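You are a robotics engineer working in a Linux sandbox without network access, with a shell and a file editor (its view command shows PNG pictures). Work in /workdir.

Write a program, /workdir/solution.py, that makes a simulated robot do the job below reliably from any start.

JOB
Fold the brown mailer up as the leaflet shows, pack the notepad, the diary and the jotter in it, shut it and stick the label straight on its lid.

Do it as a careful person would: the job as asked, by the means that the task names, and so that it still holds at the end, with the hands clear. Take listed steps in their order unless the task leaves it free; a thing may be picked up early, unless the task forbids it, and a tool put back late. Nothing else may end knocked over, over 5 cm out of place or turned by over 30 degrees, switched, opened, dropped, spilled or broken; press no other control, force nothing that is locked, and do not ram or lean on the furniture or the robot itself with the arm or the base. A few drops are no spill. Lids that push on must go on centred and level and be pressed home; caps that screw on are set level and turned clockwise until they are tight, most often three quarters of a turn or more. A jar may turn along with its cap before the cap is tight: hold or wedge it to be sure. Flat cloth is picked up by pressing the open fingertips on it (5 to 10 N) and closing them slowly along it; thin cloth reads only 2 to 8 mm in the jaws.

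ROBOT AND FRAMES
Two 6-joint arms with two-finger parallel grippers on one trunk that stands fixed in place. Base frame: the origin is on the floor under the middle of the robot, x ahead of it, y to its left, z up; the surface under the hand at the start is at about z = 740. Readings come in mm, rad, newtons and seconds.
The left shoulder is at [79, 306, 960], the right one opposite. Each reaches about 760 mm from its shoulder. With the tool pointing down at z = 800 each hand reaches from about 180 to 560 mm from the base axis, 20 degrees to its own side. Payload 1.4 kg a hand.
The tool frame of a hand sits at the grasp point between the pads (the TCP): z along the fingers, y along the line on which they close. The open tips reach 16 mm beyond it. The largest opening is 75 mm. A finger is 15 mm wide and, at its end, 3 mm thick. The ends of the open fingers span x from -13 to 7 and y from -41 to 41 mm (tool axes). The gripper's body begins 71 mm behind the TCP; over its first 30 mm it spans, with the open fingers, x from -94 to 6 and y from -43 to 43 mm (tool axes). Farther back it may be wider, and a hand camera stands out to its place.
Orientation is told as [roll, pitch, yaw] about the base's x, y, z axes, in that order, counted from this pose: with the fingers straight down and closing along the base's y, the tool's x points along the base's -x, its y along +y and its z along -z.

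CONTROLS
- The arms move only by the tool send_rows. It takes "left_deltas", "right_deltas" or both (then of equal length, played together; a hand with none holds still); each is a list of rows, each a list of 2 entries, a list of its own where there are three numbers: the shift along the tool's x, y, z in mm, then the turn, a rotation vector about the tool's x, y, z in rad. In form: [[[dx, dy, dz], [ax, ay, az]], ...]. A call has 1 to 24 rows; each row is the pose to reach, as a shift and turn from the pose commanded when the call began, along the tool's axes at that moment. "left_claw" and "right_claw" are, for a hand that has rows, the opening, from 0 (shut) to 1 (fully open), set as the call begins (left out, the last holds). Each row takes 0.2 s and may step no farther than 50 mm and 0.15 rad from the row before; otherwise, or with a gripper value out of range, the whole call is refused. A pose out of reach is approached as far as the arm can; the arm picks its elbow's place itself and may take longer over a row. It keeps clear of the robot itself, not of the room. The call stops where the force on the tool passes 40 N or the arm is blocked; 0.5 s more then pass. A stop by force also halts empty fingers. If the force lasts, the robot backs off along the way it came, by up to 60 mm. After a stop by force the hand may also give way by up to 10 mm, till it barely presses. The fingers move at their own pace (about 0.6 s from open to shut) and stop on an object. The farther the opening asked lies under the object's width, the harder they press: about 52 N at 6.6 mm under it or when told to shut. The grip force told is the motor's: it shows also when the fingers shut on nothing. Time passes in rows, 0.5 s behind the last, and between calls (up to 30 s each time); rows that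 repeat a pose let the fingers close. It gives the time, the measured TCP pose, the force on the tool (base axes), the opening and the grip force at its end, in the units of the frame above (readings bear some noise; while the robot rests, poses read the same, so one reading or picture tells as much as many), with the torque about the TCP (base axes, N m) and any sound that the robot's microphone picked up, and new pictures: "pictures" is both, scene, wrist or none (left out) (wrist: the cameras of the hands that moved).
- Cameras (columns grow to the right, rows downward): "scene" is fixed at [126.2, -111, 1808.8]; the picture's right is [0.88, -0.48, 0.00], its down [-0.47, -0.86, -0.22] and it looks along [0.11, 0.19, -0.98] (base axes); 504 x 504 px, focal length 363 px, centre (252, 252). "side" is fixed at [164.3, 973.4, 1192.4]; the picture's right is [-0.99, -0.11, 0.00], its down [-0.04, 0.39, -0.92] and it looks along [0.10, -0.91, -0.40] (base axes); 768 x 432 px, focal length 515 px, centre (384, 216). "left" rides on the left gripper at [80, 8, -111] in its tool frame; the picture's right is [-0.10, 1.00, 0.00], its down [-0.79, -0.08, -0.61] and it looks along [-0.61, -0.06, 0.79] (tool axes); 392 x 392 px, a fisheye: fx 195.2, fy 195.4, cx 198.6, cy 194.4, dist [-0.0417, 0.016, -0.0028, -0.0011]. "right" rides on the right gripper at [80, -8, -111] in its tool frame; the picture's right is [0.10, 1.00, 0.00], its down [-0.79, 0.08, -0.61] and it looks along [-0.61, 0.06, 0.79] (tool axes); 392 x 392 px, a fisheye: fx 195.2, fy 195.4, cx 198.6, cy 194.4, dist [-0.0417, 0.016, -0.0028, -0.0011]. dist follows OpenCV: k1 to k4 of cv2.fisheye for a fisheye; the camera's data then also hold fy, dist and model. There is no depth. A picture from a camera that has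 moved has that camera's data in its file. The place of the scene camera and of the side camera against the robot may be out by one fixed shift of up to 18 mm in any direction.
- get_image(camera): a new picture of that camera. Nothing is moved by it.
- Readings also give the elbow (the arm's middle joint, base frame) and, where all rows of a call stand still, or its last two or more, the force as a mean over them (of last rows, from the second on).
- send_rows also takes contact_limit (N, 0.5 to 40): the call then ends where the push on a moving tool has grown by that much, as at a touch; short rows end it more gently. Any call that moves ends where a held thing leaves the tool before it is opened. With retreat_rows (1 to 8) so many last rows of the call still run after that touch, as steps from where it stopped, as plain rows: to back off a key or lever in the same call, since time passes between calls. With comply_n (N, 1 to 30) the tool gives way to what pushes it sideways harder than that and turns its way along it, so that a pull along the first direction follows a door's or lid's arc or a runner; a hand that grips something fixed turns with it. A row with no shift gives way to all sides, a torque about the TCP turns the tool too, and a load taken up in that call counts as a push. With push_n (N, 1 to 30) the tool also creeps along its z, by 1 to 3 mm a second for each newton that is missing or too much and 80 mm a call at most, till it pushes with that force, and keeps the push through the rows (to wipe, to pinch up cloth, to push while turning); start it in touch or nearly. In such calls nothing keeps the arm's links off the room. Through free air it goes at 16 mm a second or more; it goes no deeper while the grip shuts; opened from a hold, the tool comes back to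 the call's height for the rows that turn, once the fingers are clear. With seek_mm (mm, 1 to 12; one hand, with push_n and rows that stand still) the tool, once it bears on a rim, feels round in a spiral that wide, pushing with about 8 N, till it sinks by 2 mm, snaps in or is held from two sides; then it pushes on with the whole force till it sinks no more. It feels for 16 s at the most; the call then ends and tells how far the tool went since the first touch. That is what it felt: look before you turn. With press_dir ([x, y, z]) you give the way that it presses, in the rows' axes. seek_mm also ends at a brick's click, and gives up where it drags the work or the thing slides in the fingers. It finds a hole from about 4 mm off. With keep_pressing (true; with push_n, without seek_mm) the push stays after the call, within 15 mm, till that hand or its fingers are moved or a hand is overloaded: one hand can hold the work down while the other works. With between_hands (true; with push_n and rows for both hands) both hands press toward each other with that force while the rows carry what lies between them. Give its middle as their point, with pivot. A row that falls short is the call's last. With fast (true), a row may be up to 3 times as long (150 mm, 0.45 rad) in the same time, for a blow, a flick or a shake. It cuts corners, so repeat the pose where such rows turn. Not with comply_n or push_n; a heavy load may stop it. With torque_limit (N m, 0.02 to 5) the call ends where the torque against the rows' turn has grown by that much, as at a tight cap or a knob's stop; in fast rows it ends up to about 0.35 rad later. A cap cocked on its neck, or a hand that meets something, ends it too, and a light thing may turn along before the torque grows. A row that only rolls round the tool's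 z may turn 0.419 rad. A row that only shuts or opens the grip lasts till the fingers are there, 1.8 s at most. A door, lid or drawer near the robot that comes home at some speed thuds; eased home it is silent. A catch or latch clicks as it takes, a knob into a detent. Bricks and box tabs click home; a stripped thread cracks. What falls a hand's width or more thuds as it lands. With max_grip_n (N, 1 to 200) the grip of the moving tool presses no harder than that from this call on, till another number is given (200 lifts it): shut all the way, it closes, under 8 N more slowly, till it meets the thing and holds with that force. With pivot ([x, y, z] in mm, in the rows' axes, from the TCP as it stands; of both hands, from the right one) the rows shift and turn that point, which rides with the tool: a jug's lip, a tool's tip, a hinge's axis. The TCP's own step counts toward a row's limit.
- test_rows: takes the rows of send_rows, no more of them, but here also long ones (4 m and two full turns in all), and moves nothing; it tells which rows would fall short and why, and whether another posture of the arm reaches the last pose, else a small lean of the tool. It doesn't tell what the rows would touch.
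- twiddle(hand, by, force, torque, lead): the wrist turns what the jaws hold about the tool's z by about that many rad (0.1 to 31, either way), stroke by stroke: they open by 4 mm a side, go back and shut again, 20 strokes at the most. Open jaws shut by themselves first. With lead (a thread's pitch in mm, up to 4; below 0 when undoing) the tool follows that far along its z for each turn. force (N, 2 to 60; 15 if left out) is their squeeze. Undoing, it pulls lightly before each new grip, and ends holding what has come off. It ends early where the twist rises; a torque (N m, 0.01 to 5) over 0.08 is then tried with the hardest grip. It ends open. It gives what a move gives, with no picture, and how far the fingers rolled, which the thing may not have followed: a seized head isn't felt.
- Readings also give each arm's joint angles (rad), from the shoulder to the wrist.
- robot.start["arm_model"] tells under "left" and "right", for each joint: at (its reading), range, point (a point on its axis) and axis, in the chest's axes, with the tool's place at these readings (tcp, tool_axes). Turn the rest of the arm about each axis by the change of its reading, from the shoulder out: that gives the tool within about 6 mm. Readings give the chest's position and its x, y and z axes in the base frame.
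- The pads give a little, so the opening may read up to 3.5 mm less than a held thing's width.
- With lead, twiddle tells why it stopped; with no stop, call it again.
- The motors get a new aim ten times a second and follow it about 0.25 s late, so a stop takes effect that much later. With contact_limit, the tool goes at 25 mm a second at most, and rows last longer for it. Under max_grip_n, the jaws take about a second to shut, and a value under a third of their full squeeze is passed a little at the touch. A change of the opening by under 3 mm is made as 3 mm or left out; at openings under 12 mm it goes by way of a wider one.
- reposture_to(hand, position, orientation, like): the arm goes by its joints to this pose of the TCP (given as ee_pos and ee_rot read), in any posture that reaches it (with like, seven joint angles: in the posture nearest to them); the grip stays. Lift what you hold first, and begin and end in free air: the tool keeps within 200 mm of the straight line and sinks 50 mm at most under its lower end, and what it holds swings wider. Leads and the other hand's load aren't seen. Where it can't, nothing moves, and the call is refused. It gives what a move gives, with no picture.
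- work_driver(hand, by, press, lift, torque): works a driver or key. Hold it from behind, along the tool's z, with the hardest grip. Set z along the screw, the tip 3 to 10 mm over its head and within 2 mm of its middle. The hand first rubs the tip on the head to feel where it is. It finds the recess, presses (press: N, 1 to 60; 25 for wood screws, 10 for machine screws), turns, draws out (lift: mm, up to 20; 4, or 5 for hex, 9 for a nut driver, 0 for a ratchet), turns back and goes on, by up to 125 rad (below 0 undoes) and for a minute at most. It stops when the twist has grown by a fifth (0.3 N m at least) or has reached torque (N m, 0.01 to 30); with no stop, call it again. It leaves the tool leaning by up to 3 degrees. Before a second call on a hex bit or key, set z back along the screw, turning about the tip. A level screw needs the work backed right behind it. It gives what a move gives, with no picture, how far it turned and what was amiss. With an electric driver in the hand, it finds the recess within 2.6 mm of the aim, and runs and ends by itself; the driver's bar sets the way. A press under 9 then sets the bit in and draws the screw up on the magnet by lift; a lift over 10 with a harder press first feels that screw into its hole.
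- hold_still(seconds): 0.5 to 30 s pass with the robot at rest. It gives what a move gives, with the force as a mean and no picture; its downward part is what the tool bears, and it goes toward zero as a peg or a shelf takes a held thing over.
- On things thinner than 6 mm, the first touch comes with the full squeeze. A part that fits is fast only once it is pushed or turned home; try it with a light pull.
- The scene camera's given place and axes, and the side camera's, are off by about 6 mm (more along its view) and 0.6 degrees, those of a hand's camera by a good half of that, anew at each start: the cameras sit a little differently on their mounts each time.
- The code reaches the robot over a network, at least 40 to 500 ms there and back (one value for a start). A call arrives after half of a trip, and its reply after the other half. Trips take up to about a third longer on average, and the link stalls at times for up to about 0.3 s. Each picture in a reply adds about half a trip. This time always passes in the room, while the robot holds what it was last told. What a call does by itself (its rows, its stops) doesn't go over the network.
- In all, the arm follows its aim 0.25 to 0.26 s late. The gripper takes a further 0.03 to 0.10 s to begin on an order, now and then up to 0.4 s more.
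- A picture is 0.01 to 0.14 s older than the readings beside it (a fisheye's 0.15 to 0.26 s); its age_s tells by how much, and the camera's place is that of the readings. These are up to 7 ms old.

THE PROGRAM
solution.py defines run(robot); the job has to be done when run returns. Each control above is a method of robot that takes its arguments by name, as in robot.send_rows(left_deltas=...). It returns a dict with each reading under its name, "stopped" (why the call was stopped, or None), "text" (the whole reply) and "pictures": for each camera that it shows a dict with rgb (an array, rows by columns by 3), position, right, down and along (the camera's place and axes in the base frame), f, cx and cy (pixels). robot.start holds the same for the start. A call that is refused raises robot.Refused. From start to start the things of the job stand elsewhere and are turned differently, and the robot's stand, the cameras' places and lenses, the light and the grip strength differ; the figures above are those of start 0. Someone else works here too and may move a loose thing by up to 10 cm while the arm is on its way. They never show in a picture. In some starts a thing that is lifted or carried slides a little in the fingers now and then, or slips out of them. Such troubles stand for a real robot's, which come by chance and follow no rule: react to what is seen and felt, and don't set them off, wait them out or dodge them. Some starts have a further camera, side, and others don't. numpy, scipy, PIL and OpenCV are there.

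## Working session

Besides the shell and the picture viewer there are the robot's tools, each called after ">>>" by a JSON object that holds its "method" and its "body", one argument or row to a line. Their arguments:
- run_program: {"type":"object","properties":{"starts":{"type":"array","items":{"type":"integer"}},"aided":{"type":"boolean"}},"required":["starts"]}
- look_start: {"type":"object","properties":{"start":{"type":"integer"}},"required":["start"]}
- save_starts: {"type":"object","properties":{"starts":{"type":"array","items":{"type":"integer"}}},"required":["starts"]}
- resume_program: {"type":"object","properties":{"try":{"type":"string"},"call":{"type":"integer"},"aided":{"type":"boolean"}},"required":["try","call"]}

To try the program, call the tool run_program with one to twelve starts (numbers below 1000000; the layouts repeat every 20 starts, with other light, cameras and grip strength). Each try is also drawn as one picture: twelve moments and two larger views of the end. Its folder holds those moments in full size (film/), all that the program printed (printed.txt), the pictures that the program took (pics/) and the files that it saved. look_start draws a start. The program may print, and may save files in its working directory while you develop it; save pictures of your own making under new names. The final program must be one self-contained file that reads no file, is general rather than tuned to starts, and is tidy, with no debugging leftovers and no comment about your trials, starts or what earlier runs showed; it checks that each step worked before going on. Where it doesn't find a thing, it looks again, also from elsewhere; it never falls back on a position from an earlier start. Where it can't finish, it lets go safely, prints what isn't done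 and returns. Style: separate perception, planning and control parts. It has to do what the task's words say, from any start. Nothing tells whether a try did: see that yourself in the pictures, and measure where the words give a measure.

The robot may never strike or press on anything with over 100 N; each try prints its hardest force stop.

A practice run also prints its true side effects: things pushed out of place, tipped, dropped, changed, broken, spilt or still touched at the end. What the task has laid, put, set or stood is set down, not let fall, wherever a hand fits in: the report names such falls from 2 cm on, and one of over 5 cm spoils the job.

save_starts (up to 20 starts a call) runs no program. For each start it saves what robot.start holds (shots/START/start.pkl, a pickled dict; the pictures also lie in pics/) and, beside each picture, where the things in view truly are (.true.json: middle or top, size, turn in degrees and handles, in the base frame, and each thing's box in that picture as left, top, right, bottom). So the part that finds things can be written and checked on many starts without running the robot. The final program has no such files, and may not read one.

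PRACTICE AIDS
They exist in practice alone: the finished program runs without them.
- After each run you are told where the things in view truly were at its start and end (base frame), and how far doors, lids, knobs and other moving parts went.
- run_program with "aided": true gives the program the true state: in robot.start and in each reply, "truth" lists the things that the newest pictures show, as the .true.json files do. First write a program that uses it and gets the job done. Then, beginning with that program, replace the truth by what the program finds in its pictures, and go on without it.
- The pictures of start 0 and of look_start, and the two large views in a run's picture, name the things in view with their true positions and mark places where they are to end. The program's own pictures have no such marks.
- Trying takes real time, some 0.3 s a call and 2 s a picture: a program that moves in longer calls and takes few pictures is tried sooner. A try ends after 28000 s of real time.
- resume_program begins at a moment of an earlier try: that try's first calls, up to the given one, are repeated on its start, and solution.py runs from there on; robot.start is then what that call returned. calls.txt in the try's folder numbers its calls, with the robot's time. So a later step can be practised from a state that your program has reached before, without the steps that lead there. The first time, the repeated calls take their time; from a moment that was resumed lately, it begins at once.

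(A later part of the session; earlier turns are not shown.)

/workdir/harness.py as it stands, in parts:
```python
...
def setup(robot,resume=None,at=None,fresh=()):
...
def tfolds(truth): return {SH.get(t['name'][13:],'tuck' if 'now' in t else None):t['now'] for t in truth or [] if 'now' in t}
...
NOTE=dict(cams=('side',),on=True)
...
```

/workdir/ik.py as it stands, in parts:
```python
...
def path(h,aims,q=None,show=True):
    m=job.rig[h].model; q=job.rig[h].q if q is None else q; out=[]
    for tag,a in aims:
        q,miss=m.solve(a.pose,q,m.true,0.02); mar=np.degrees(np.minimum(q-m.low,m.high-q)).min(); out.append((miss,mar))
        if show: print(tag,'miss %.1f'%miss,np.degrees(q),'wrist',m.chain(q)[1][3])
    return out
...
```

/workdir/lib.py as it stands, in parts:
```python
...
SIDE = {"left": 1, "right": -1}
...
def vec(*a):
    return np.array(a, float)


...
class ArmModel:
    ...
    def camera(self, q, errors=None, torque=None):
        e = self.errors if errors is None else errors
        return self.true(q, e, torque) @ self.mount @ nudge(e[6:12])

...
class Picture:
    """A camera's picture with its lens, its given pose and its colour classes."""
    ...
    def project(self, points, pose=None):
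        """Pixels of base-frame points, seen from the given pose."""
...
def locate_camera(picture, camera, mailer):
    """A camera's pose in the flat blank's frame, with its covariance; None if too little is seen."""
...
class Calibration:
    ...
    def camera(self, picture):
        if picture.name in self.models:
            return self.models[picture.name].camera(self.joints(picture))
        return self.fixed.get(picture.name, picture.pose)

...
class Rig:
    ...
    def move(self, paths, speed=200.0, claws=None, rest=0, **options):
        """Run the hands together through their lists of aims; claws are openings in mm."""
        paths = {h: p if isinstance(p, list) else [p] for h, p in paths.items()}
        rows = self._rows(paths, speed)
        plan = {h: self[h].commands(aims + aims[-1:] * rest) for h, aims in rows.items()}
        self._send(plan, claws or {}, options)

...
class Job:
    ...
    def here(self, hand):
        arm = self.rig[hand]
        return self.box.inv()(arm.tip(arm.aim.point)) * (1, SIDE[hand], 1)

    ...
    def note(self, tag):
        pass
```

View /workdir/v/a.png

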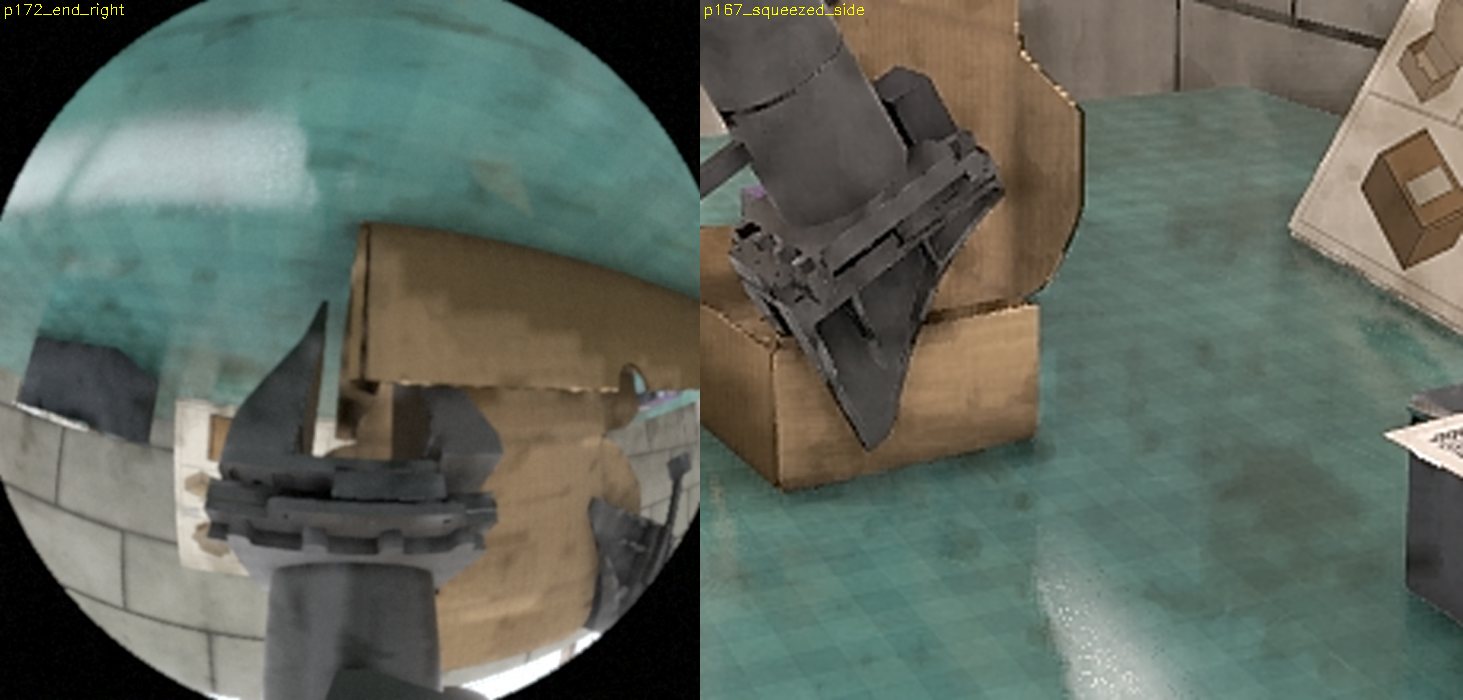

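```bash
cd /workdir && ls runs/017*/pics | tr '\n' ' ' | cut -c1-1500; sed -n 1,96p src/d_scene.py; sed -n 1,179p src/c_vision.py
```

```text
000_left.json 000_left.png 000_right.json 000_right.png 000_scene.json 000_scene.png 000_side.json 000_side.png 002_scene.json 002_scene.png 003_left.json 003_left.png 004_right.json 004_right.png 005_scene.json 005_scene.png 006_side.json 006_side.png 008_left.json 008_left.png 009_right.json 009_right.png 012_left.json 012_left.png 013_right.json 013_right.png 015_left.json 015_left.png 016_right.json 016_right.png 019_left.json 019_left.png 020_right.json 020_right.png 023_left.json 023_left.png 024_right.json 024_right.png 026_left.json 026_left.png 027_right.json 027_right.png 030_left.json 030_left.png 031_right.json 031_right.png 034_left.json 034_left.png 035_right.json 035_right.png 036_scene.json 036_scene.png 043_left.json 043_left.png 044_right.json 044_right.png 045_scene.json 045_scene.png 053_left.json 053_left.png 054_side.json 054_side.png 057_left.json 057_left.png 058_side.json 058_side.png 064_left.json 064_left.png 065_side.json 065_side.png 067_left.json 067_left.png 068_side.json 068_side.png 074_left.json 074_left.png 075_side.json 075_side.png 078_left.json 078_left.png 079_side.json 079_side.png p002_scene.pkl p002_scene.png p003_left.pkl p003_left.png p004_right.pkl p004_right.png p005_scene.pkl p005_scene.png p006_side.pkl p006_side.png p008_left.pkl p008_left.png p009_right.pkl p009_right.png p011_left.pkl p011_left.png p012_right.pkl p012_right.png p014_left.pkl p014_left.png p015_right.pkl p015_right.png p017_left.pkl p017_left.png p018_right.pk


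def table_grid(step, x_range=(100, 860), y_range=(-660, 700), z=TABLE_Z):
    xs, ys = np.arange(*x_range, step), np.arange(*y_range, step)
    X, Y = np.meshgrid(xs, ys, indexing="ij")
    return np.stack([X, Y, np.full(X.shape, z)], -1).astype(float)


def from_above(picture, layer, grid, camera=None):
    """A layer of a picture as it lies on a level grid; zero where the picture shows nothing."""
    pixels = picture.project(grid, camera)
    return picture.sample(layer, pixels) * picture.inside(pixels)


def find_blank(pictures):
    """The flat blank's rough pose: where its outline best covers card and is ringed by table."""
    step, half = 4.0, 80
    grid = table_grid(step, (-150, 900), (-700, 700))
    evidence = sum(from_above(p, p.card.astype(np.float32) - p.table, grid) for p in pictures).astype(np.float32)
    best = (-np.inf, None)
    for yaw in np.arange(-60, 60.1, 2.0):
        stencil = np.zeros((2 * half + 1,) * 2, np.uint8)
        for _, _, _, outline in PANELS.values():
            cells = np.array(outline) @ rz(yaw)[:2, :2].T / step + half
            cv2.fillPoly(stencil, [np.round(cells[:, ::-1] * 8).astype(np.int32)], 1, shift=3)
        ringed = 2.0 * stencil - cv2.dilate(stencil, np.ones((13, 13), np.uint8))
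        score = cv2.matchTemplate(evidence, ringed.astype(np.float32), cv2.TM_CCORR) / stencil.sum()
        i, j = np.unravel_index(score.argmax(), score.shape)
        if score[i, j] > best[0]:
            best = (score[i, j], on_table(*grid[i + half, j + half, :2], yaw))
    return best[1] if best[0] > 0.4 else None


def locate_camera(picture, camera, mailer):
    """A camera's pose in the flat blank's frame, with its covariance; None if too little is seen."""
    def state(x):
        return [Pose(camera.p + x[:3], rot(np.radians(x[3:])) @ camera.R)], mailer, {}

    x, covariance, matched, drawn = fit_edges([picture], state, [15] * 3 + [4] * 3, [24, 16, 10, 6, 3, 2, 2])
    if matched < max(90, 0.4 * drawn):
        return None
    return mailer.inv() @ state(x)[0][0], covariance + np.diag([0.15] * 3 + [0.004] * 3)


class Calibration:
    """Finds the arms' errors, the fixed cameras' poses and the blank's pose from views of the flat blank."""

    FIXED_SIGMA = vec(11, 11, 12, 0.6, 0.6, 0.6)

    def __init__(self, models, mailer):
        self.models, self.mailer = models, mailer
        self.views, self.fixed = [], {}

    def joints(self, picture):
        """The joint readings at which a hand camera's picture was taken."""
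        model = self.models[picture.name]
        return model.solve(picture.pose @ model.mount.inv(), model.at)[0]

    def camera(self, picture):
        if picture.name in self.models:
            return self.models[picture.name].camera(self.joints(picture))
        return self.fixed.get(picture.name, picture.pose)

    def add(self, picture):
        found = locate_camera(picture, self.camera(picture), self.mailer)
        if found:
            q = self.joints(picture) if picture.name in self.models else None
            torque = None if q is None else self.models[picture.name].gravity_torque(q)
            self.views.append((picture.name, picture.pose, q, torque, found[0], np.linalg.cholesky(found[1])))
            self._solve()
        return found is not None

    def _solve(self):
        count = len(ArmModel.ERROR_MEAN)

        def errors(x, hand):
            first = 3 + count * HANDS.index(hand)
            return ArmModel.ERROR_MEAN + ArmModel.ERROR_SIGMA * x[first:first + count]

        def residuals(x):
            mailer, out = on_table(*x[:3]), [x[3:]]
            for name, given, q, torque, local, root in self.views:
                seen = mailer @ local
                expected = given if q is None else self.models[name].camera(q, errors(x, name), torque)
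                miss = np.r_[expected.p - seen.p, np.degrees(rotvec(expected.R @ seen.R.T))]
                miss = miss / self.FIXED_SIGMA if q is None else np.linalg.solve(root, miss)
                out.append(miss / (1 + miss @ miss / 25) ** 0.25)
            return np.concatenate(out)

        x = np.r_[self.mailer.p[:2], self.mailer.yaw, np.concatenate(
            [(self.models[h].errors - ArmModel.ERROR_MEAN) / ArmModel.ERROR_SIGMA for h in HANDS])]
        x = least_squares(residuals, x, method="lm", xtol=1e-4, ftol=1e-4).x
        self.mailer = on_table(*x[:3])
        for hand in HANDS:
            self.models[hand].errors = errors(x, hand)
        self.fixed = {name: self.mailer @ local for name, _, q, _, local, _ in self.views if q is None}


# =============================================================================
# Perception
# =============================================================================

class Picture:
    """A camera's picture with its lens, its given pose and its colour classes."""

    def __init__(self, name, data):
        self.name = name
        self.rgb = np.asarray(data["rgb"])
        axes = np.column_stack([data["right"], data["down"], data["along"]])
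        self.pose = Pose(data["position"], Rotation.from_matrix(axes).as_matrix())
        self.focal = vec(data["f"], data.get("fy", data["f"]))
        self.centre = vec(data["cx"], data["cy"]) - 0.5
        self.dist = np.array(data["dist"], float) if data.get("model") == "fisheye" else None
        self.smooth = cv2.GaussianBlur(self.rgb.astype(np.float32), (0, 0), 0.6) + 2.0
        red, green, blue = np.moveaxis(self.smooth, 2, 0)
        self.light = self.smooth.mean(2)
        self.warm, self.yellow = np.log(red / green), np.log(green / blue)
        self.table = (self.warm < -0.06) & (self.yellow > -0.3) & (self.light > 22)
        self.card = (self.warm > 0.09) & (self.warm + self.yellow > 0.3) & (self.yellow > 0.13) & (self.light > 25)

    def project(self, points, pose=None):
        """Pixels of base-frame points, seen from the given pose."""
        pose = pose or self.pose
        local = (np.asarray(points, float) - pose.p) @ pose.R
        if self.dist is None:
            return self.centre + self.focal * local[..., :2] / np.maximum(local[..., 2:], 1.0)
        radius = np.hypot(local[..., 0], local[..., 1]) + 1e-9
        angle = np.arctan2(radius, local[..., 2])
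        return self.centre + self.focal * local[..., :2] * (self._bent(np.minimum(angle, 1.7)) / radius)[..., None]

    def _bent(self, angle):
        k, t = self.dist, angle * angle
        return angle * (1 + t * (k[0] + t * (k[1] + t * (k[2] + t * k[3]))))

    def rays(self, pixels):
        """Unit directions of pixels in the camera's own axes."""
        xy = (np.asarray(pixels, float) - self.centre) / self.focal
        radius = np.linalg.norm(xy, axis=-1, keepdims=True) + 1e-9
        if self.dist is None:
            angle = np.arctan(radius)
        else:
            angles = np.linspace(0, 1.7, 400)
            angle = np.interp(radius, self._bent(angles), angles)
        return np.concatenate([xy / radius * np.sin(angle), np.cos(angle)], -1)

    def inside(self, pixels):
        height, width = self.light.shape
        ok = ((pixels >= 2) & (pixels <= (width - 3, height - 3))).all(-1)
        if self.dist is not None:
            ok &= np.linalg.norm(pixels - self.centre, axis=-1) < 192
        return ok

    @staticmethod
    def sample(layer, pixels):
        flat = np.asarray(pixels, np.float32).reshape(-1, 2)
        layer = layer.astype(np.float32, copy=False)
        planes = [layer] if layer.ndim == 2 else np.moveaxis(layer, 2, 0)
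        values = [ndimage.map_coordinates(p, flat.T[::-1], order=1) for p in planes]
        return np.stack(values, -1).reshape(np.shape(pixels)[:-1] + layer.shape[2:])


class Shape:
    """The mailer's panels and edge samples, placed by a pose and crease angles."""

    def __init__(self, spacing=5.0):
        self.samples = {}
        for name, (_, _, _, outline) in PANELS.items():
            points, normals = outline_samples(outline, spacing)
            rim, _ = outline_samples(outline, 12.0)
            self.samples[name] = (points, normals)

    def edges(self, pose, folds):
        """Edge points on both faces, the edge's direction there and its outward normal."""
        poses = panel_poses(folds)
        faces, along, outward = [], [], []
        for name, (points, normals) in self.samples.items():
            place = pose @ poses[name]
            zero = np.zeros((len(points), 1))
            faces.append(np.stack([place(np.hstack([points, zero + z])) for z in (0, CARD)], 1))
            along.append(np.hstack([-normals[:, 1:], normals[:, :1], zero]) @ place.R.T)
            outward.append(np.hstack([normals, zero]) @ place.R.T)
        return np.concatenate(faces), np.concatenate(along), np.concatenate(outward)

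    @staticmethod
    def mask(picture, camera, pose, folds, scale=2):
        """The mailer's silhouette, drawn `scale` times finer than the picture."""
        mask = np.zeros(np.array(picture.light.shape) * scale, np.uint8)
        for name, place in panel_poses(folds).items():
            corners = np.array(PANELS[name][3], float)
            steps = np.linspace(0, 1, 6, endpoint=False)[:, None]
            rim = (corners[:, None] + steps * (np.roll(corners, -1, 0) - corners)[:, None]).reshape(-1, 2)
            for z in (0, CARD / 2, CARD):
                pixels = picture.project((pose @ place)(np.column_stack([rim, np.full(len(rim), z)])), camera)
                pixels = np.clip((pixels + 0.5) * scale - 0.5, -4000, 4000)
                cv2.fillPoly(mask, [np.round(pixels * 8).astype(np.int32)], 1, shift=3)
        return mask


SHAPE = Shape()


def silhouette(picture, camera, pose, folds):
    """Edge samples on the mailer's outline: (index, face), pixel, outward normal in the picture."""
    faces, along, _ = SHAPE.edges(pose, folds)
    pixels = picture.project(faces, camera)
    tangent = picture.project(faces[:, 0] + along, camera) - pixels[:, 0]
    tangent /= np.linalg.norm(tangent, axis=1, keepdims=True) + 1e-9
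    normal = tangent[:, ::-1] * (1, -1)
    mask = SHAPE.mask(picture, camera, pose, folds)
    found = []
    for sign in (1, -1):
        face = (sign * np.einsum("nfk,nk->nf", pixels, normal)).argmax(1)
        pixel = pixels[np.arange(len(face)), face]
        ok = picture.inside(pixel)
        for reach in (1.5, 3.0):
            probe = np.round((pixel + sign * reach * normal + 0.5) * 2 - 0.5).astype(int)
            probe = np.clip(probe, 0, np.array(mask.shape[::-1]) - 1)
            ok &= mask[probe[:, 1], probe[:, 0]] == 0
        found.append((np.flatnonzero(ok), face[ok], pixel[ok], sign * normal[ok]))
    return [np.concatenate(part) for part in zip(*found)]


def card_edges(picture, pixels, normals, reach):
    """How far along each normal the nearest step from card to table lies (nan: none)."""
    steps = np.arange(-reach - 3, reach + 3.01, 0.5)
    line = pixels[:, None] + steps[:, None] * normals[:, None]
    seen = picture.inside(line)
    card = (picture.sample(picture.card, line) > 0.5) & seen
    table = (picture.sample(picture.table, line) > 0.5) & seen
    colour = picture.sample(picture.smooth, line)
    level = colour[..., 0] - colour[..., 1] - 0.04 * colour[..., 1]
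    k = np.arange(6, len(steps) - 6)
    middle = (level[:, k - 4] + level[:, k + 5]) / 2
    crossing = (level[:, k] >= middle) & (level[:, k + 1] < middle) & card[:, k - 5] & table[:, k + 6]
    offset = steps[k] + 0.5 * (level[:, k] - middle) / np.maximum(level[:, k] - level[:, k + 1], 1e-6)
    offset = np.where(crossing, offset, np.inf)
    best = offset[np.arange(len(offset)), np.abs(offset).argmin(1)]
    return np.where(np.isfinite(best), best, np.nan)


def fit_edges(pictures, state, sigmas, reaches, start=None):
    """Fit parameters so that the mailer's drawn outline lies on its edges in the pictures.

    state(x) gives (camera poses, the mailer's pose, crease angles); the prior on x is zero
    with these sigmas.  Returns x, its covariance and the share of the outline that was matched.
    """
    sigmas = np.asarray(sigmas, float)
    x = np.zeros(len(sigmas)) if start is None else np.array(start, float)
    for reach in reaches:
        cameras, pose, folds = state(x)
        matches, drawn = [], 0
        for picture, camera in zip(pictures, cameras):
            index, face, pixel, normal = silhouette(picture, camera, pose, folds)
            offset = card_edges(picture, pixel, normal, reach) if len(index) else np.zeros(0)
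            ok = np.isfinite(offset)
            matches.append((index[ok], face[ok], pixel[ok] + offset[ok, None] * normal[ok], normal[ok]))
            drawn += len(index)

        def residuals(y):
            cams, place, angles = state(y)
            faces = SHAPE.edges(place, angles)[0]
            return np.concatenate([np.einsum("nk,nk->n", p.project(faces[i, f], c) - target, n)
                                   for p, c, (i, f, target, n) in zip(pictures, cams, matches)])

        r = residuals(x)
        nudges = np.diag(sigmas * 1e-3)
        J = np.column_stack([(residuals(x + d) - r) * 1e3 for d in nudges])
        step, scale = np.zeros(len(x)), max(0.6, reach / 4)
        for _ in range(8):
            weight = 0.5 / scale ** 2 / (1 + ((r + J @ step) / scale) ** 2) ** 2
            H = J.T @ (J * weight[:, None]) + np.eye(len(x))
            step = -np.linalg.solve(H, J.T @ (weight * r) + x / sigmas)
        x = x + step * sigmas
    matched = np.sum(np.abs(r + J @ step) < 1.2)
    return x, np.linalg.inv(H) * np.outer(sigmas, sigmas), matched, drawn
```

```bash
cd /workdir && cat > t27.py <<'E'
import pickle,glob,cv2,numpy as np,lib
from lib import *
import harness
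n,job=pickle.load(open(glob.glob('runs/017*/ck_survey.pkl')[0],'rb'))
ims=[]
for f in sorted(glob.glob('runs/017*/pics/p0[12]*_[lr]*.pkl'))[-8:]:
    d=pickle.load(open(f,'rb')); name=f.split('_')[-1][:-4]; p=Picture(name,d['pic'])
    r=locate_camera(p,job.calibration.camera(p),job.box)
    if not r: continue
    cam=job.box@r[0]; s=SIDE[name]
    u=np.arange(70,-70,-.2); v=np.arange(90,116,.2)*s
    V,U=np.meshgrid(v,u); P=job.box(np.stack([U,V,0*U+3],-1))
    im=cv2.remap(p.rgb,*np.moveaxis(p.project(P,cam).astype(np.float32),2,0),cv2.INTER_CUBIC)
    rows=np.abs(np.abs(u)-31)<8; prof=im[rows].mean((0,2)); dep=np.median(prof)-prof; k=dep>dep.max()/2
    print(f[-14:],np.round(r[0].p),np.abs(v[k]).min().round(1),np.abs(v[k]).max().round(1),im[rows][:,dep.argmax()].mean(0).round())
    ims.append(im)
cv2.imwrite('v/a.png',np.hstack(ims)[...,::-1])
E
python3 t27.py
```

```text
p018_right.pkl [ -84. -174.  220.] 98.2 102.8 [76. 89. 76.]
/p020_left.pkl [ -9. 272. 236.] 99.6 102.8 [61. 60. 50.]
p021_right.pkl [ -75. -256.  238.] 98.0 102.6 [92. 96. 83.]
/p023_left.pkl [-38. 146. 207.] 100.0 104.0 [35. 44. 35.]
p024_right.pkl [ -78. -129.  208.] 99.8 103.8 [58. 77. 67.]
/p026_left.pkl [-61. 214.  99.] 100.4 103.6 [20. 16.  8.]
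p027_right.pkl [ -57. -220.   99.] 100.6 104.2 [55. 50. 36.]
/p029_left.pkl [-80. 114. 144.] 90.0 100.8 [51. 53. 46.]
```

View /workdir/v/a.png

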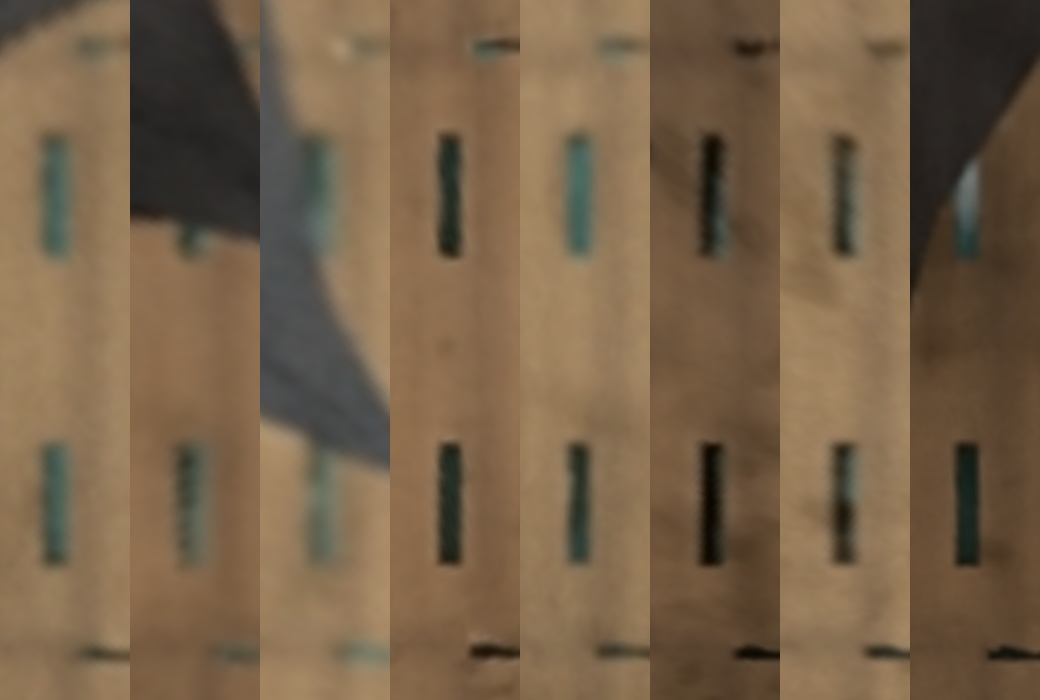

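```bash
cd /workdir && cat >> harness.py <<'E'
def tab(f,h):
    a=np.radians(np.cumsum([f.get(f'{h} {n}',0) for n in ('outer','top','inner')])); l=vec(58.1,6.9,59.0)
    return f"{h[0]}tab v{108.2+l@np.cos(a):.1f} z{1.5+l@np.sin(a):.1f} "+str([round(f.get(f'{h} {n}',0),1) for n in ('outer','top','inner')])
E
cat > t28.py <<'E'
from harness import *
for r in ('074','075','077'):
  for f in sorted(glob.glob(f'runs/{r}*/pics/p*_s*.pkl')):
    d=pickle.load(open(f,'rb')); t=tfolds(d['truth'])
    if all(f'right {n}' in t for n in ('outer','top','inner')): print(r,f[-14:],tab(t,'right'),[ (x['centre']) for x in d['truth'] if 'right inner' in x['name']])
T=pickle.load(open(glob.glob('runs/077*/pics/p167_side.pkl')[0],'rb'))['truth']
for t in T:
    if 'right' in t['name'] or t['name']=='brown mailer': print(t)
E
python3 t28.py
```

```text
074 /p168_side.pkl rtab v92.1 z3.4 [89.1, 75.2, 95.6] [[373.0, -16.0, 773.0]]
074 p169_scene.pkl rtab v92.2 z3.4 [89.1, 75.1, 95.8] [[373.0, -16.0, 773.0]]
074 /p171_side.pkl rtab v92.9 z3.3 [89.2, 74.2, 97.3] [[375.0, -17.0, 773.0]]
074 p172_scene.pkl rtab v93.0 z3.3 [89.2, 74.2, 97.4] [[376.0, -17.0, 773.0]]
074 /p174_side.pkl rtab v98.6 z3.1 [89.7, 69.7, 107.3] [[378.0, -20.0, 773.0]]
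074 p175_scene.pkl rtab v98.6 z3.1 [89.7, 69.7, 107.3] [[378.0, -20.0, 773.0]]
074 /p177_side.pkl rtab v98.8 z3.1 [89.7, 69.7, 107.4] [[379.0, -20.0, 773.0]]
074 p178_scene.pkl rtab v98.8 z3.1 [89.7, 69.7, 107.4] [[379.0, -20.0, 773.0]]
074 /p180_side.pkl rtab v99.1 z3.1 [89.7, 69.6, 107.8] [[381.0, -21.0, 773.0]]
074 p181_scene.pkl rtab v99.2 z3.1 [89.7, 69.7, 107.8] [[381.0, -21.0, 773.0]]
074 /p183_side.pkl rtab v66.6 z20.3 [86.2, 56.4, 84.7] [[374.0, -7.0, 783.0]]
074 p184_scene.pkl rtab v66.6 z20.3 [86.2, 56.4, 84.7] [[374.0, -7.0, 783.0]]
075 /p158_side.pkl rtab v96.2 z124.5 [90.4, 5.8, 4.4] [[374.0, -20.0, 834.0]]
075 p159_scene.pkl rtab v96.2 z124.5 [90.4, 5.8, 4.4] [[374.0, -20.0, 834.0]]
075 /p161_side.pkl rtab v60.8 z105.6 [90.4, 34.5, 12.0] [[371.0, -1.0, 825.0]]
075 p162_scene.pkl rtab v60.8 z105.6 [90.4, 34.5, 12.0] [[371.0, -1.0, 825.0]]
075 /p164_side.pkl rtab v46.0 z82.1 [90.4, 58.8, 12.0] [[370.0, 7.0, 812.0]]
075 p165_scene.pkl rtab v46.0 z82.1 [90.4, 58.8, 12.0] [[370.0, 7.0, 812.0]]
075 /p167_side.pkl rtab v43.7 z48.3 [89.7, 90.5, 10.8] [[370.0, 8.0, 794.0]]
075 p168_scene.pkl rtab v43.8 z48.2 [89.6, 90.7, 10.8] [[370.0, 8.0, 794.0]]
075 /p170_side.pkl rtab v53.6 z26.9 [88.1, 98.5, 26.1] [[370.0, 2.0, 783.0]]
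075 p171_scene.pkl rtab v53.6 z26.9 [88.1, 98.5, 26.1] [[370.0, 2.0, 783.0]]
075 /p173_side.pkl rtab v81.4 z3.6 [89.0, 98.2, 62.0] [[372.0, -11.0, 772.0]]
075 p174_scene.pkl rtab v81.4 z3.6 [89.0, 98.2, 62.0] [[372.0, -11.0, 772.0]]
075 /p176_side.pkl rtab v81.4 z3.6 [89.0, 98.2, 62.0] [[373.0, -11.0, 772.0]]
075 p177_scene.pkl rtab v81.4 z3.6 [89.0, 98.2, 62.0] [[373.0, -11.0, 772.0]]
075 /p179_side.pkl rtab v81.4 z3.6 [89.0, 98.1, 62.1] [[374.0, -11.0, 772.0]]
075 p180_scene.pkl rtab v81.5 z3.5 [89.0, 98.1, 62.2] [[374.0, -11.0, 772.0]]
075 /p182_side.pkl rtab v81.5 z3.6 [89.0, 97.9, 62.4] [[375.0, -12.0, 772.0]]
075 p183_scene.pkl rtab v81.6 z3.5 [89.0, 97.9, 62.5] [[375.0, -12.0, 772.0]]
075 /p185_side.pkl rtab v60.3 z21.0 [87.1, 86.1, 48.6] [[374.0, -3.0, 781.0]]
075 p186_scene.pkl rtab v60.3 z21.0 [87.1, 86.1, 48.6] [[374.0, -3.0, 781.0]]
077 /p158_side.pkl rtab v96.7 z124.5 [90.4, 5.5, 4.2] [[374.0, -20.0, 834.0]]
077 p159_scene.pkl rtab v96.7 z124.5 [90.4, 5.5, 4.2] [[374.0, -20.0, 834.0]]
077 /p161_side.pkl rtab v59.9 z17.3 [89.4, 98.8, 36.3] [[371.0, 0.0, 778.0]]
077 p162_scene.pkl rtab v59.9 z17.3 [89.4, 98.8, 36.3] [[371.0, 0.0, 778.0]]
077 /p164_side.pkl rtab v76.9 z5.6 [88.9, 98.3, 57.1] [[372.0, -9.0, 773.0]]
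077 p165_scene.pkl rtab v76.9 z5.6 [88.9, 98.3, 57.1] [[372.0, -9.0, 773.0]]
077 /p167_side.pkl rtab v101.9 z3.1 [90.0, 68.6, 111.5] [[374.0, -20.0, 773.0]]
077 p168_scene.pkl rtab v101.9 z3.1 [90.0, 68.6, 111.5] [[374.0, -20.0, 773.0]]
077 /p170_side.pkl rtab v87.6 z4.9 [88.8, 71.7, 94.5] [[373.0, -14.0, 774.0]]
077 p171_scene.pkl rtab v87.5 z4.9 [88.8, 71.7, 94.4] [[373.0, -14.0, 774.0]]
{'name': 'brown mailer', 'centre': [363.0, 81.0, 742.0], 'size': [216.0, 118.0, 3.0], 'yaw': -84.0, 'tilt': 0, 'foot_top_z': [740.0, 743.0]}
{'name': 'brown mailer right front ear', 'centre': [341.0, -27.0, 770.0], 'handles': [[362.0, -25.0, 766.0]], 'moves': 'turns', 'axis': [-0.02, 0.0, 1.0], 'pivot': [315.0, -30.0, 771.0], 'now': 89.6, 'shut_open': [90.0, 0.0]}
{'name': 'brown mailer right outer wall', 'centre': [374.0, -27.0, 771.0], 'moves': 'turns', 'axis': [-0.99, -0.11, 0.0], 'pivot': [374.0, -27.0, 742.0], 'now': 90.0, 'shut_open': [90.0, 0.0]}
{'name': 'brown mailer right inner wall', 'centre': [374.0, -20.0, 773.0], 'handles': [[374.0, -20.0, 753.0]], 'moves': 'turns', 'axis': [-0.99, -0.11, 0.0], 'pivot': [374.0, -20.0, 802.0], 'now': 111.5, 'shut_open': [90.0, 0.0]}
{'name': 'brown mailer right wall top', 'centre': [374.0, -23.0, 801.0], 'moves': 'turns', 'axis': [-0.99, -0.11, 0.0], 'pivot': [375.0, -27.0, 800.0], 'now': 68.6, 'shut_open': [90.0, 0.0]}
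{'name': 'brown mailer right back ear', 'centre': [407.0, -20.0, 769.0], 'handles': [[386.0, -22.0, 765.0]], 'moves': 'turns', 'axis': [0.0, 0.0, -1.0], 'pivot': [433.0, -17.0, 771.0], 'now': 89.6, 'shut_open': [90.0, 0.0]}
```

```bash
cd /workdir
cat > solution.py <<'E'
import sys
sys.path.insert(0,'/workdir')
from harness import *
@guard
def run(robot):
    job,rec=setup(robot,('077',168)); rig=job.rig
    A=job.aim; here=job.here; L,R='left','right'
    NOTE['on']=True; NOTE['cams']=('side',)
    p=here(R)
    for g,F in ((200,20),(25,20),(15,20),(9,20),(6,20)):
        rig.move({R:A(R,p,(0,30,0),(0,0,-F))},claws={R:0},rest=3,max_grip_n=g); gf=rec.last['right_gripper_force']; job.note(f'g{g}'); print('   ',gf,tab(job.tf,R))
        if 'click' in rig.heard: break
    rig.move({R:A(R,p,(0,30,0))},claws={R:30},rest=3); job.note('open'); print(tab(job.tf,R))
E
```

```text
(no output)
```

>>> {"method": "resume_program", "body": {
  "try": "runs/077_start15",
  "call": 168,
  "aided": true
}}

```text
start 15: the program ran to its end; ended at 281 s after 8 calls; force stops 0; side effects: order box is still touched; order box lid is still touched; order box left dust is still touched; picture: runs/078_start15/film.png
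truly, at the start (base frame, mm): brown mailer middle [322.0, -11.0, 741.0], turned -82.0 degrees; notepad middle [342.0, 322.0, 748.0], turned -13.0 degrees; brown mailer inside top [326.0, -10.0, 743.0], turned -82.0 degrees; diary middle [472.0, 390.0, 748.0], turned 6.0 degrees; jotter middle [472.0, 270.0, 748.0], turned -127.0 degrees; label middle [506.0, -268.0, 815.0], turned -88.0 degrees; brown mailer front wall middle [235.0, -23.0, 741.0], turned to 0.0 degrees (shut 90.0, open 0.0); brown mailer left inner wall middle [295.0, 189.0, 741.0], turned to 0.0 degrees (shut 90.0, open 0.0); brown mailer right front ear middle [254.0, -153.0, 741.0], turned to -0.0 degrees (shut 90.0, open 0.0); brown mailer right outer wall middle [341.0, -147.0, 741.0], turned to 0.0 degrees (shut 90.0, open 0.0); brown mailer left wall top middle [299.0, 157.0, 741.0], turned to 0.0 degrees (shut 90.0, open 0.0); brown mailer left back ear middle [390.0, 131.0, 741.0], turned to 0.0 degrees (shut 90.0, open 0.0); brown mailer left front ear middle [219.0, 107.0, 741.0], turned to -0.0 degrees (shut 90.0, open 0.0); brown mailer back wall middle [410.0, 1.0, 741.0], turned to -0.0 degrees (shut 90.0, open 0.0); brown mailer left outer wall middle [304.0, 125.0, 741.0], turned to 0.0 degrees (shut 90.0, open 0.0); brown mailer right wall top middle [345.0, -179.0, 741.0], turned to 0.0 degrees (shut 90.0, open 0.0)
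truly, at the end (base frame, mm): brown mailer middle [362.0, 81.0, 741.0], turned -84.0 degrees; notepad middle [326.0, 339.0, 748.0], turned -10.0 degrees; brown mailer inside top [366.0, 81.0, 743.0], turned -84.0 degrees; diary middle [472.0, 390.0, 748.0], turned 6.0 degrees; jotter middle [480.0, 284.0, 748.0], turned -135.0 degrees; label middle [506.0, -268.0, 815.0], turned -88.0 degrees; brown mailer right front ear middle [341.0, -27.0, 770.0], turned to 89.5 degrees (shut 90.0, open 0.0); brown mailer left lid wing middle [408.0, 205.0, 858.0], turned to 3.2 degrees (shut 90.0, open 0.0); brown mailer right outer wall middle [375.0, -27.0, 771.0], turned to 89.6 degrees (shut 90.0, open 0.0); brown mailer right inner wall middle [374.0, -20.0, 772.0], turned to 97.7 degrees (shut 90.0, open 0.0); brown mailer right wall top middle [374.0, -24.0, 800.0], turned to 81.5 degrees (shut 90.0, open 0.0); brown mailer right back ear middle [407.0, -20.0, 769.0], turned to 89.5 degrees (shut 90.0, open 0.0); brown mailer lid middle [422.0, 88.0, 857.0], turned to -1.0 degrees (shut 90.0, open 0.0); brown mailer left back ear middle [408.0, 218.0, 769.0], turned to -2.2 degrees (shut 90.0, open 0.0); brown mailer front wall middle [303.0, 74.0, 770.0], turned to 88.7 degrees (shut 90.0, open 0.0); brown mailer tuck flap middle [423.0, 88.0, 940.0], turned to 0.0 degrees (shut 90.0, open 0.0)
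truly, parts that move: brown mailer front wall turns from 90 (shut) to 0 (open) degrees: 0 at the start, 0 to 92.3 on the way, 88.7 at the end; brown mailer left inner wall turns from 90 (shut) to 0 (open) degrees: 0 at the start, 0 to 0 on the way, 0 at the end; brown mailer right front ear turns from 90 (shut) to 0 (open) degrees: -0 at the start, -0 to 90 on the way, 89.5 at the end; brown mailer right outer wall turns from 90 (shut) to 0 (open) degrees: 0 at the start, 0 to 90.4 on the way, 89.6 at the end; brown mailer left wall top turns from 90 (shut) to 0 (open) degrees: 0 at the start, 0 to 0 on the way, 0 at the end; brown mailer left back ear turns from 90 (shut) to 0 (open) degrees: 0 at the start, -2.3 to 0 on the way, -2.2 at the end; brown mailer left front ear turns from 90 (shut) to 0 (open) degrees: -0 at the start, -0 to -0 on the way, -0 at the end; brown mailer back wall turns from 90 (shut) to 0 (open) degrees: -0 at the start, -0 to 90 on the way, 90 at the end
```

```bash
cd /workdir && cat runs/078*/log.txt
```

```text
resumed at 168 off 0.2
 [169] g200 l [ 60.6  80.4 103.2] e[-6.4  4.8 -6.3] r3 F[ 1.3  0.1 24.5] w2 | r [ -16.9 -108.6    8.5] e[-4.5 -2.2 -2.8] r1 F[ 0.8 -0.1 22.7] w8
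  TRUE[170] g200 [362.4  81.    0.4] ypr [ 6.4 -0.1 -0. ] front=89 Lbe=-2 Lw=3 lid=-1 Rbe=90 Rfe=90 Ri=111 Ro=90 Rt=69 | ~back=90 Lfe=-36 Li=5 Lo=3 Lt=6
    51.2 rtab v101.9 z3.1 [90.0, 68.8, 111.3]
 [171] g25 l [ 60.6  80.5 103.2] e[-6.4  4.9 -6.3] r3 F[ 0.8  0.4 24.6] w2 | r [ -15.7 -107.9    9.1] e[-3.3 -1.6 -2.3] r0 F[-0.6 -0.2 22.4] w9
  TRUE[172] g25 [362.7  81.    0.4] ypr [ 6.4 -0.1 -0.1] front=89 Lbe=-2 Lw=3 lid=-1 Rbe=90 Rfe=90 Ri=108 Ro=90 Rt=72 | ~back=90 Lfe=-36 Li=5 Lo=3 Lt=6
    27.2 rtab v101.9 z2.8 [89.9, 71.8, 108.4]
   [173] heard: click, click
 [173] g15 l [ 60.6  80.4 103.2] e[-6.4  4.8 -6.3] r3 F[ 1.  -0.1 23.8] w2 | r [ -15.6 -108.     6.8] e[-3.2 -1.6 -4.5] r0 F[-0.8 -1.3 19.4] w9
  TRUE[174] g15 [362.7  81.    0.4] ypr [ 6.4 -0.1 -0.1] front=89 Lbe=-2 Lw=3 lid=-1 Rbe=90 Rfe=90 Ri=99 Ro=90 Rt=82 | ~back=90 Lfe=-36 Li=5 Lo=3 Lt=6
    16.8 rtab v101.8 z1.6 [89.7, 81.8, 98.6]
 [175] open l [ 60.7  80.5 103.8] e[-6.3  4.8 -5.7] r3 F[ 1.4 -0.3 24.6] w2 | r [ -17.1 -111.7    4. ] e[-4.7 -5.4 -7.4] r1 F[-1.3 -3.   0.8] w30
  TRUE[176] open [362.6  80.9   0.4] ypr [ 6.4 -0.1 -0.1] front=89 Lbe=-2 Lw=3 lid=-1 Rbe=90 Rfe=90 Ri=98 Ro=90 Rt=82 | ~back=90 Lfe=-36 Li=5 Lo=3 Lt=6
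rtab v100.6 z1.7 [89.6, 81.5, 97.7]
```

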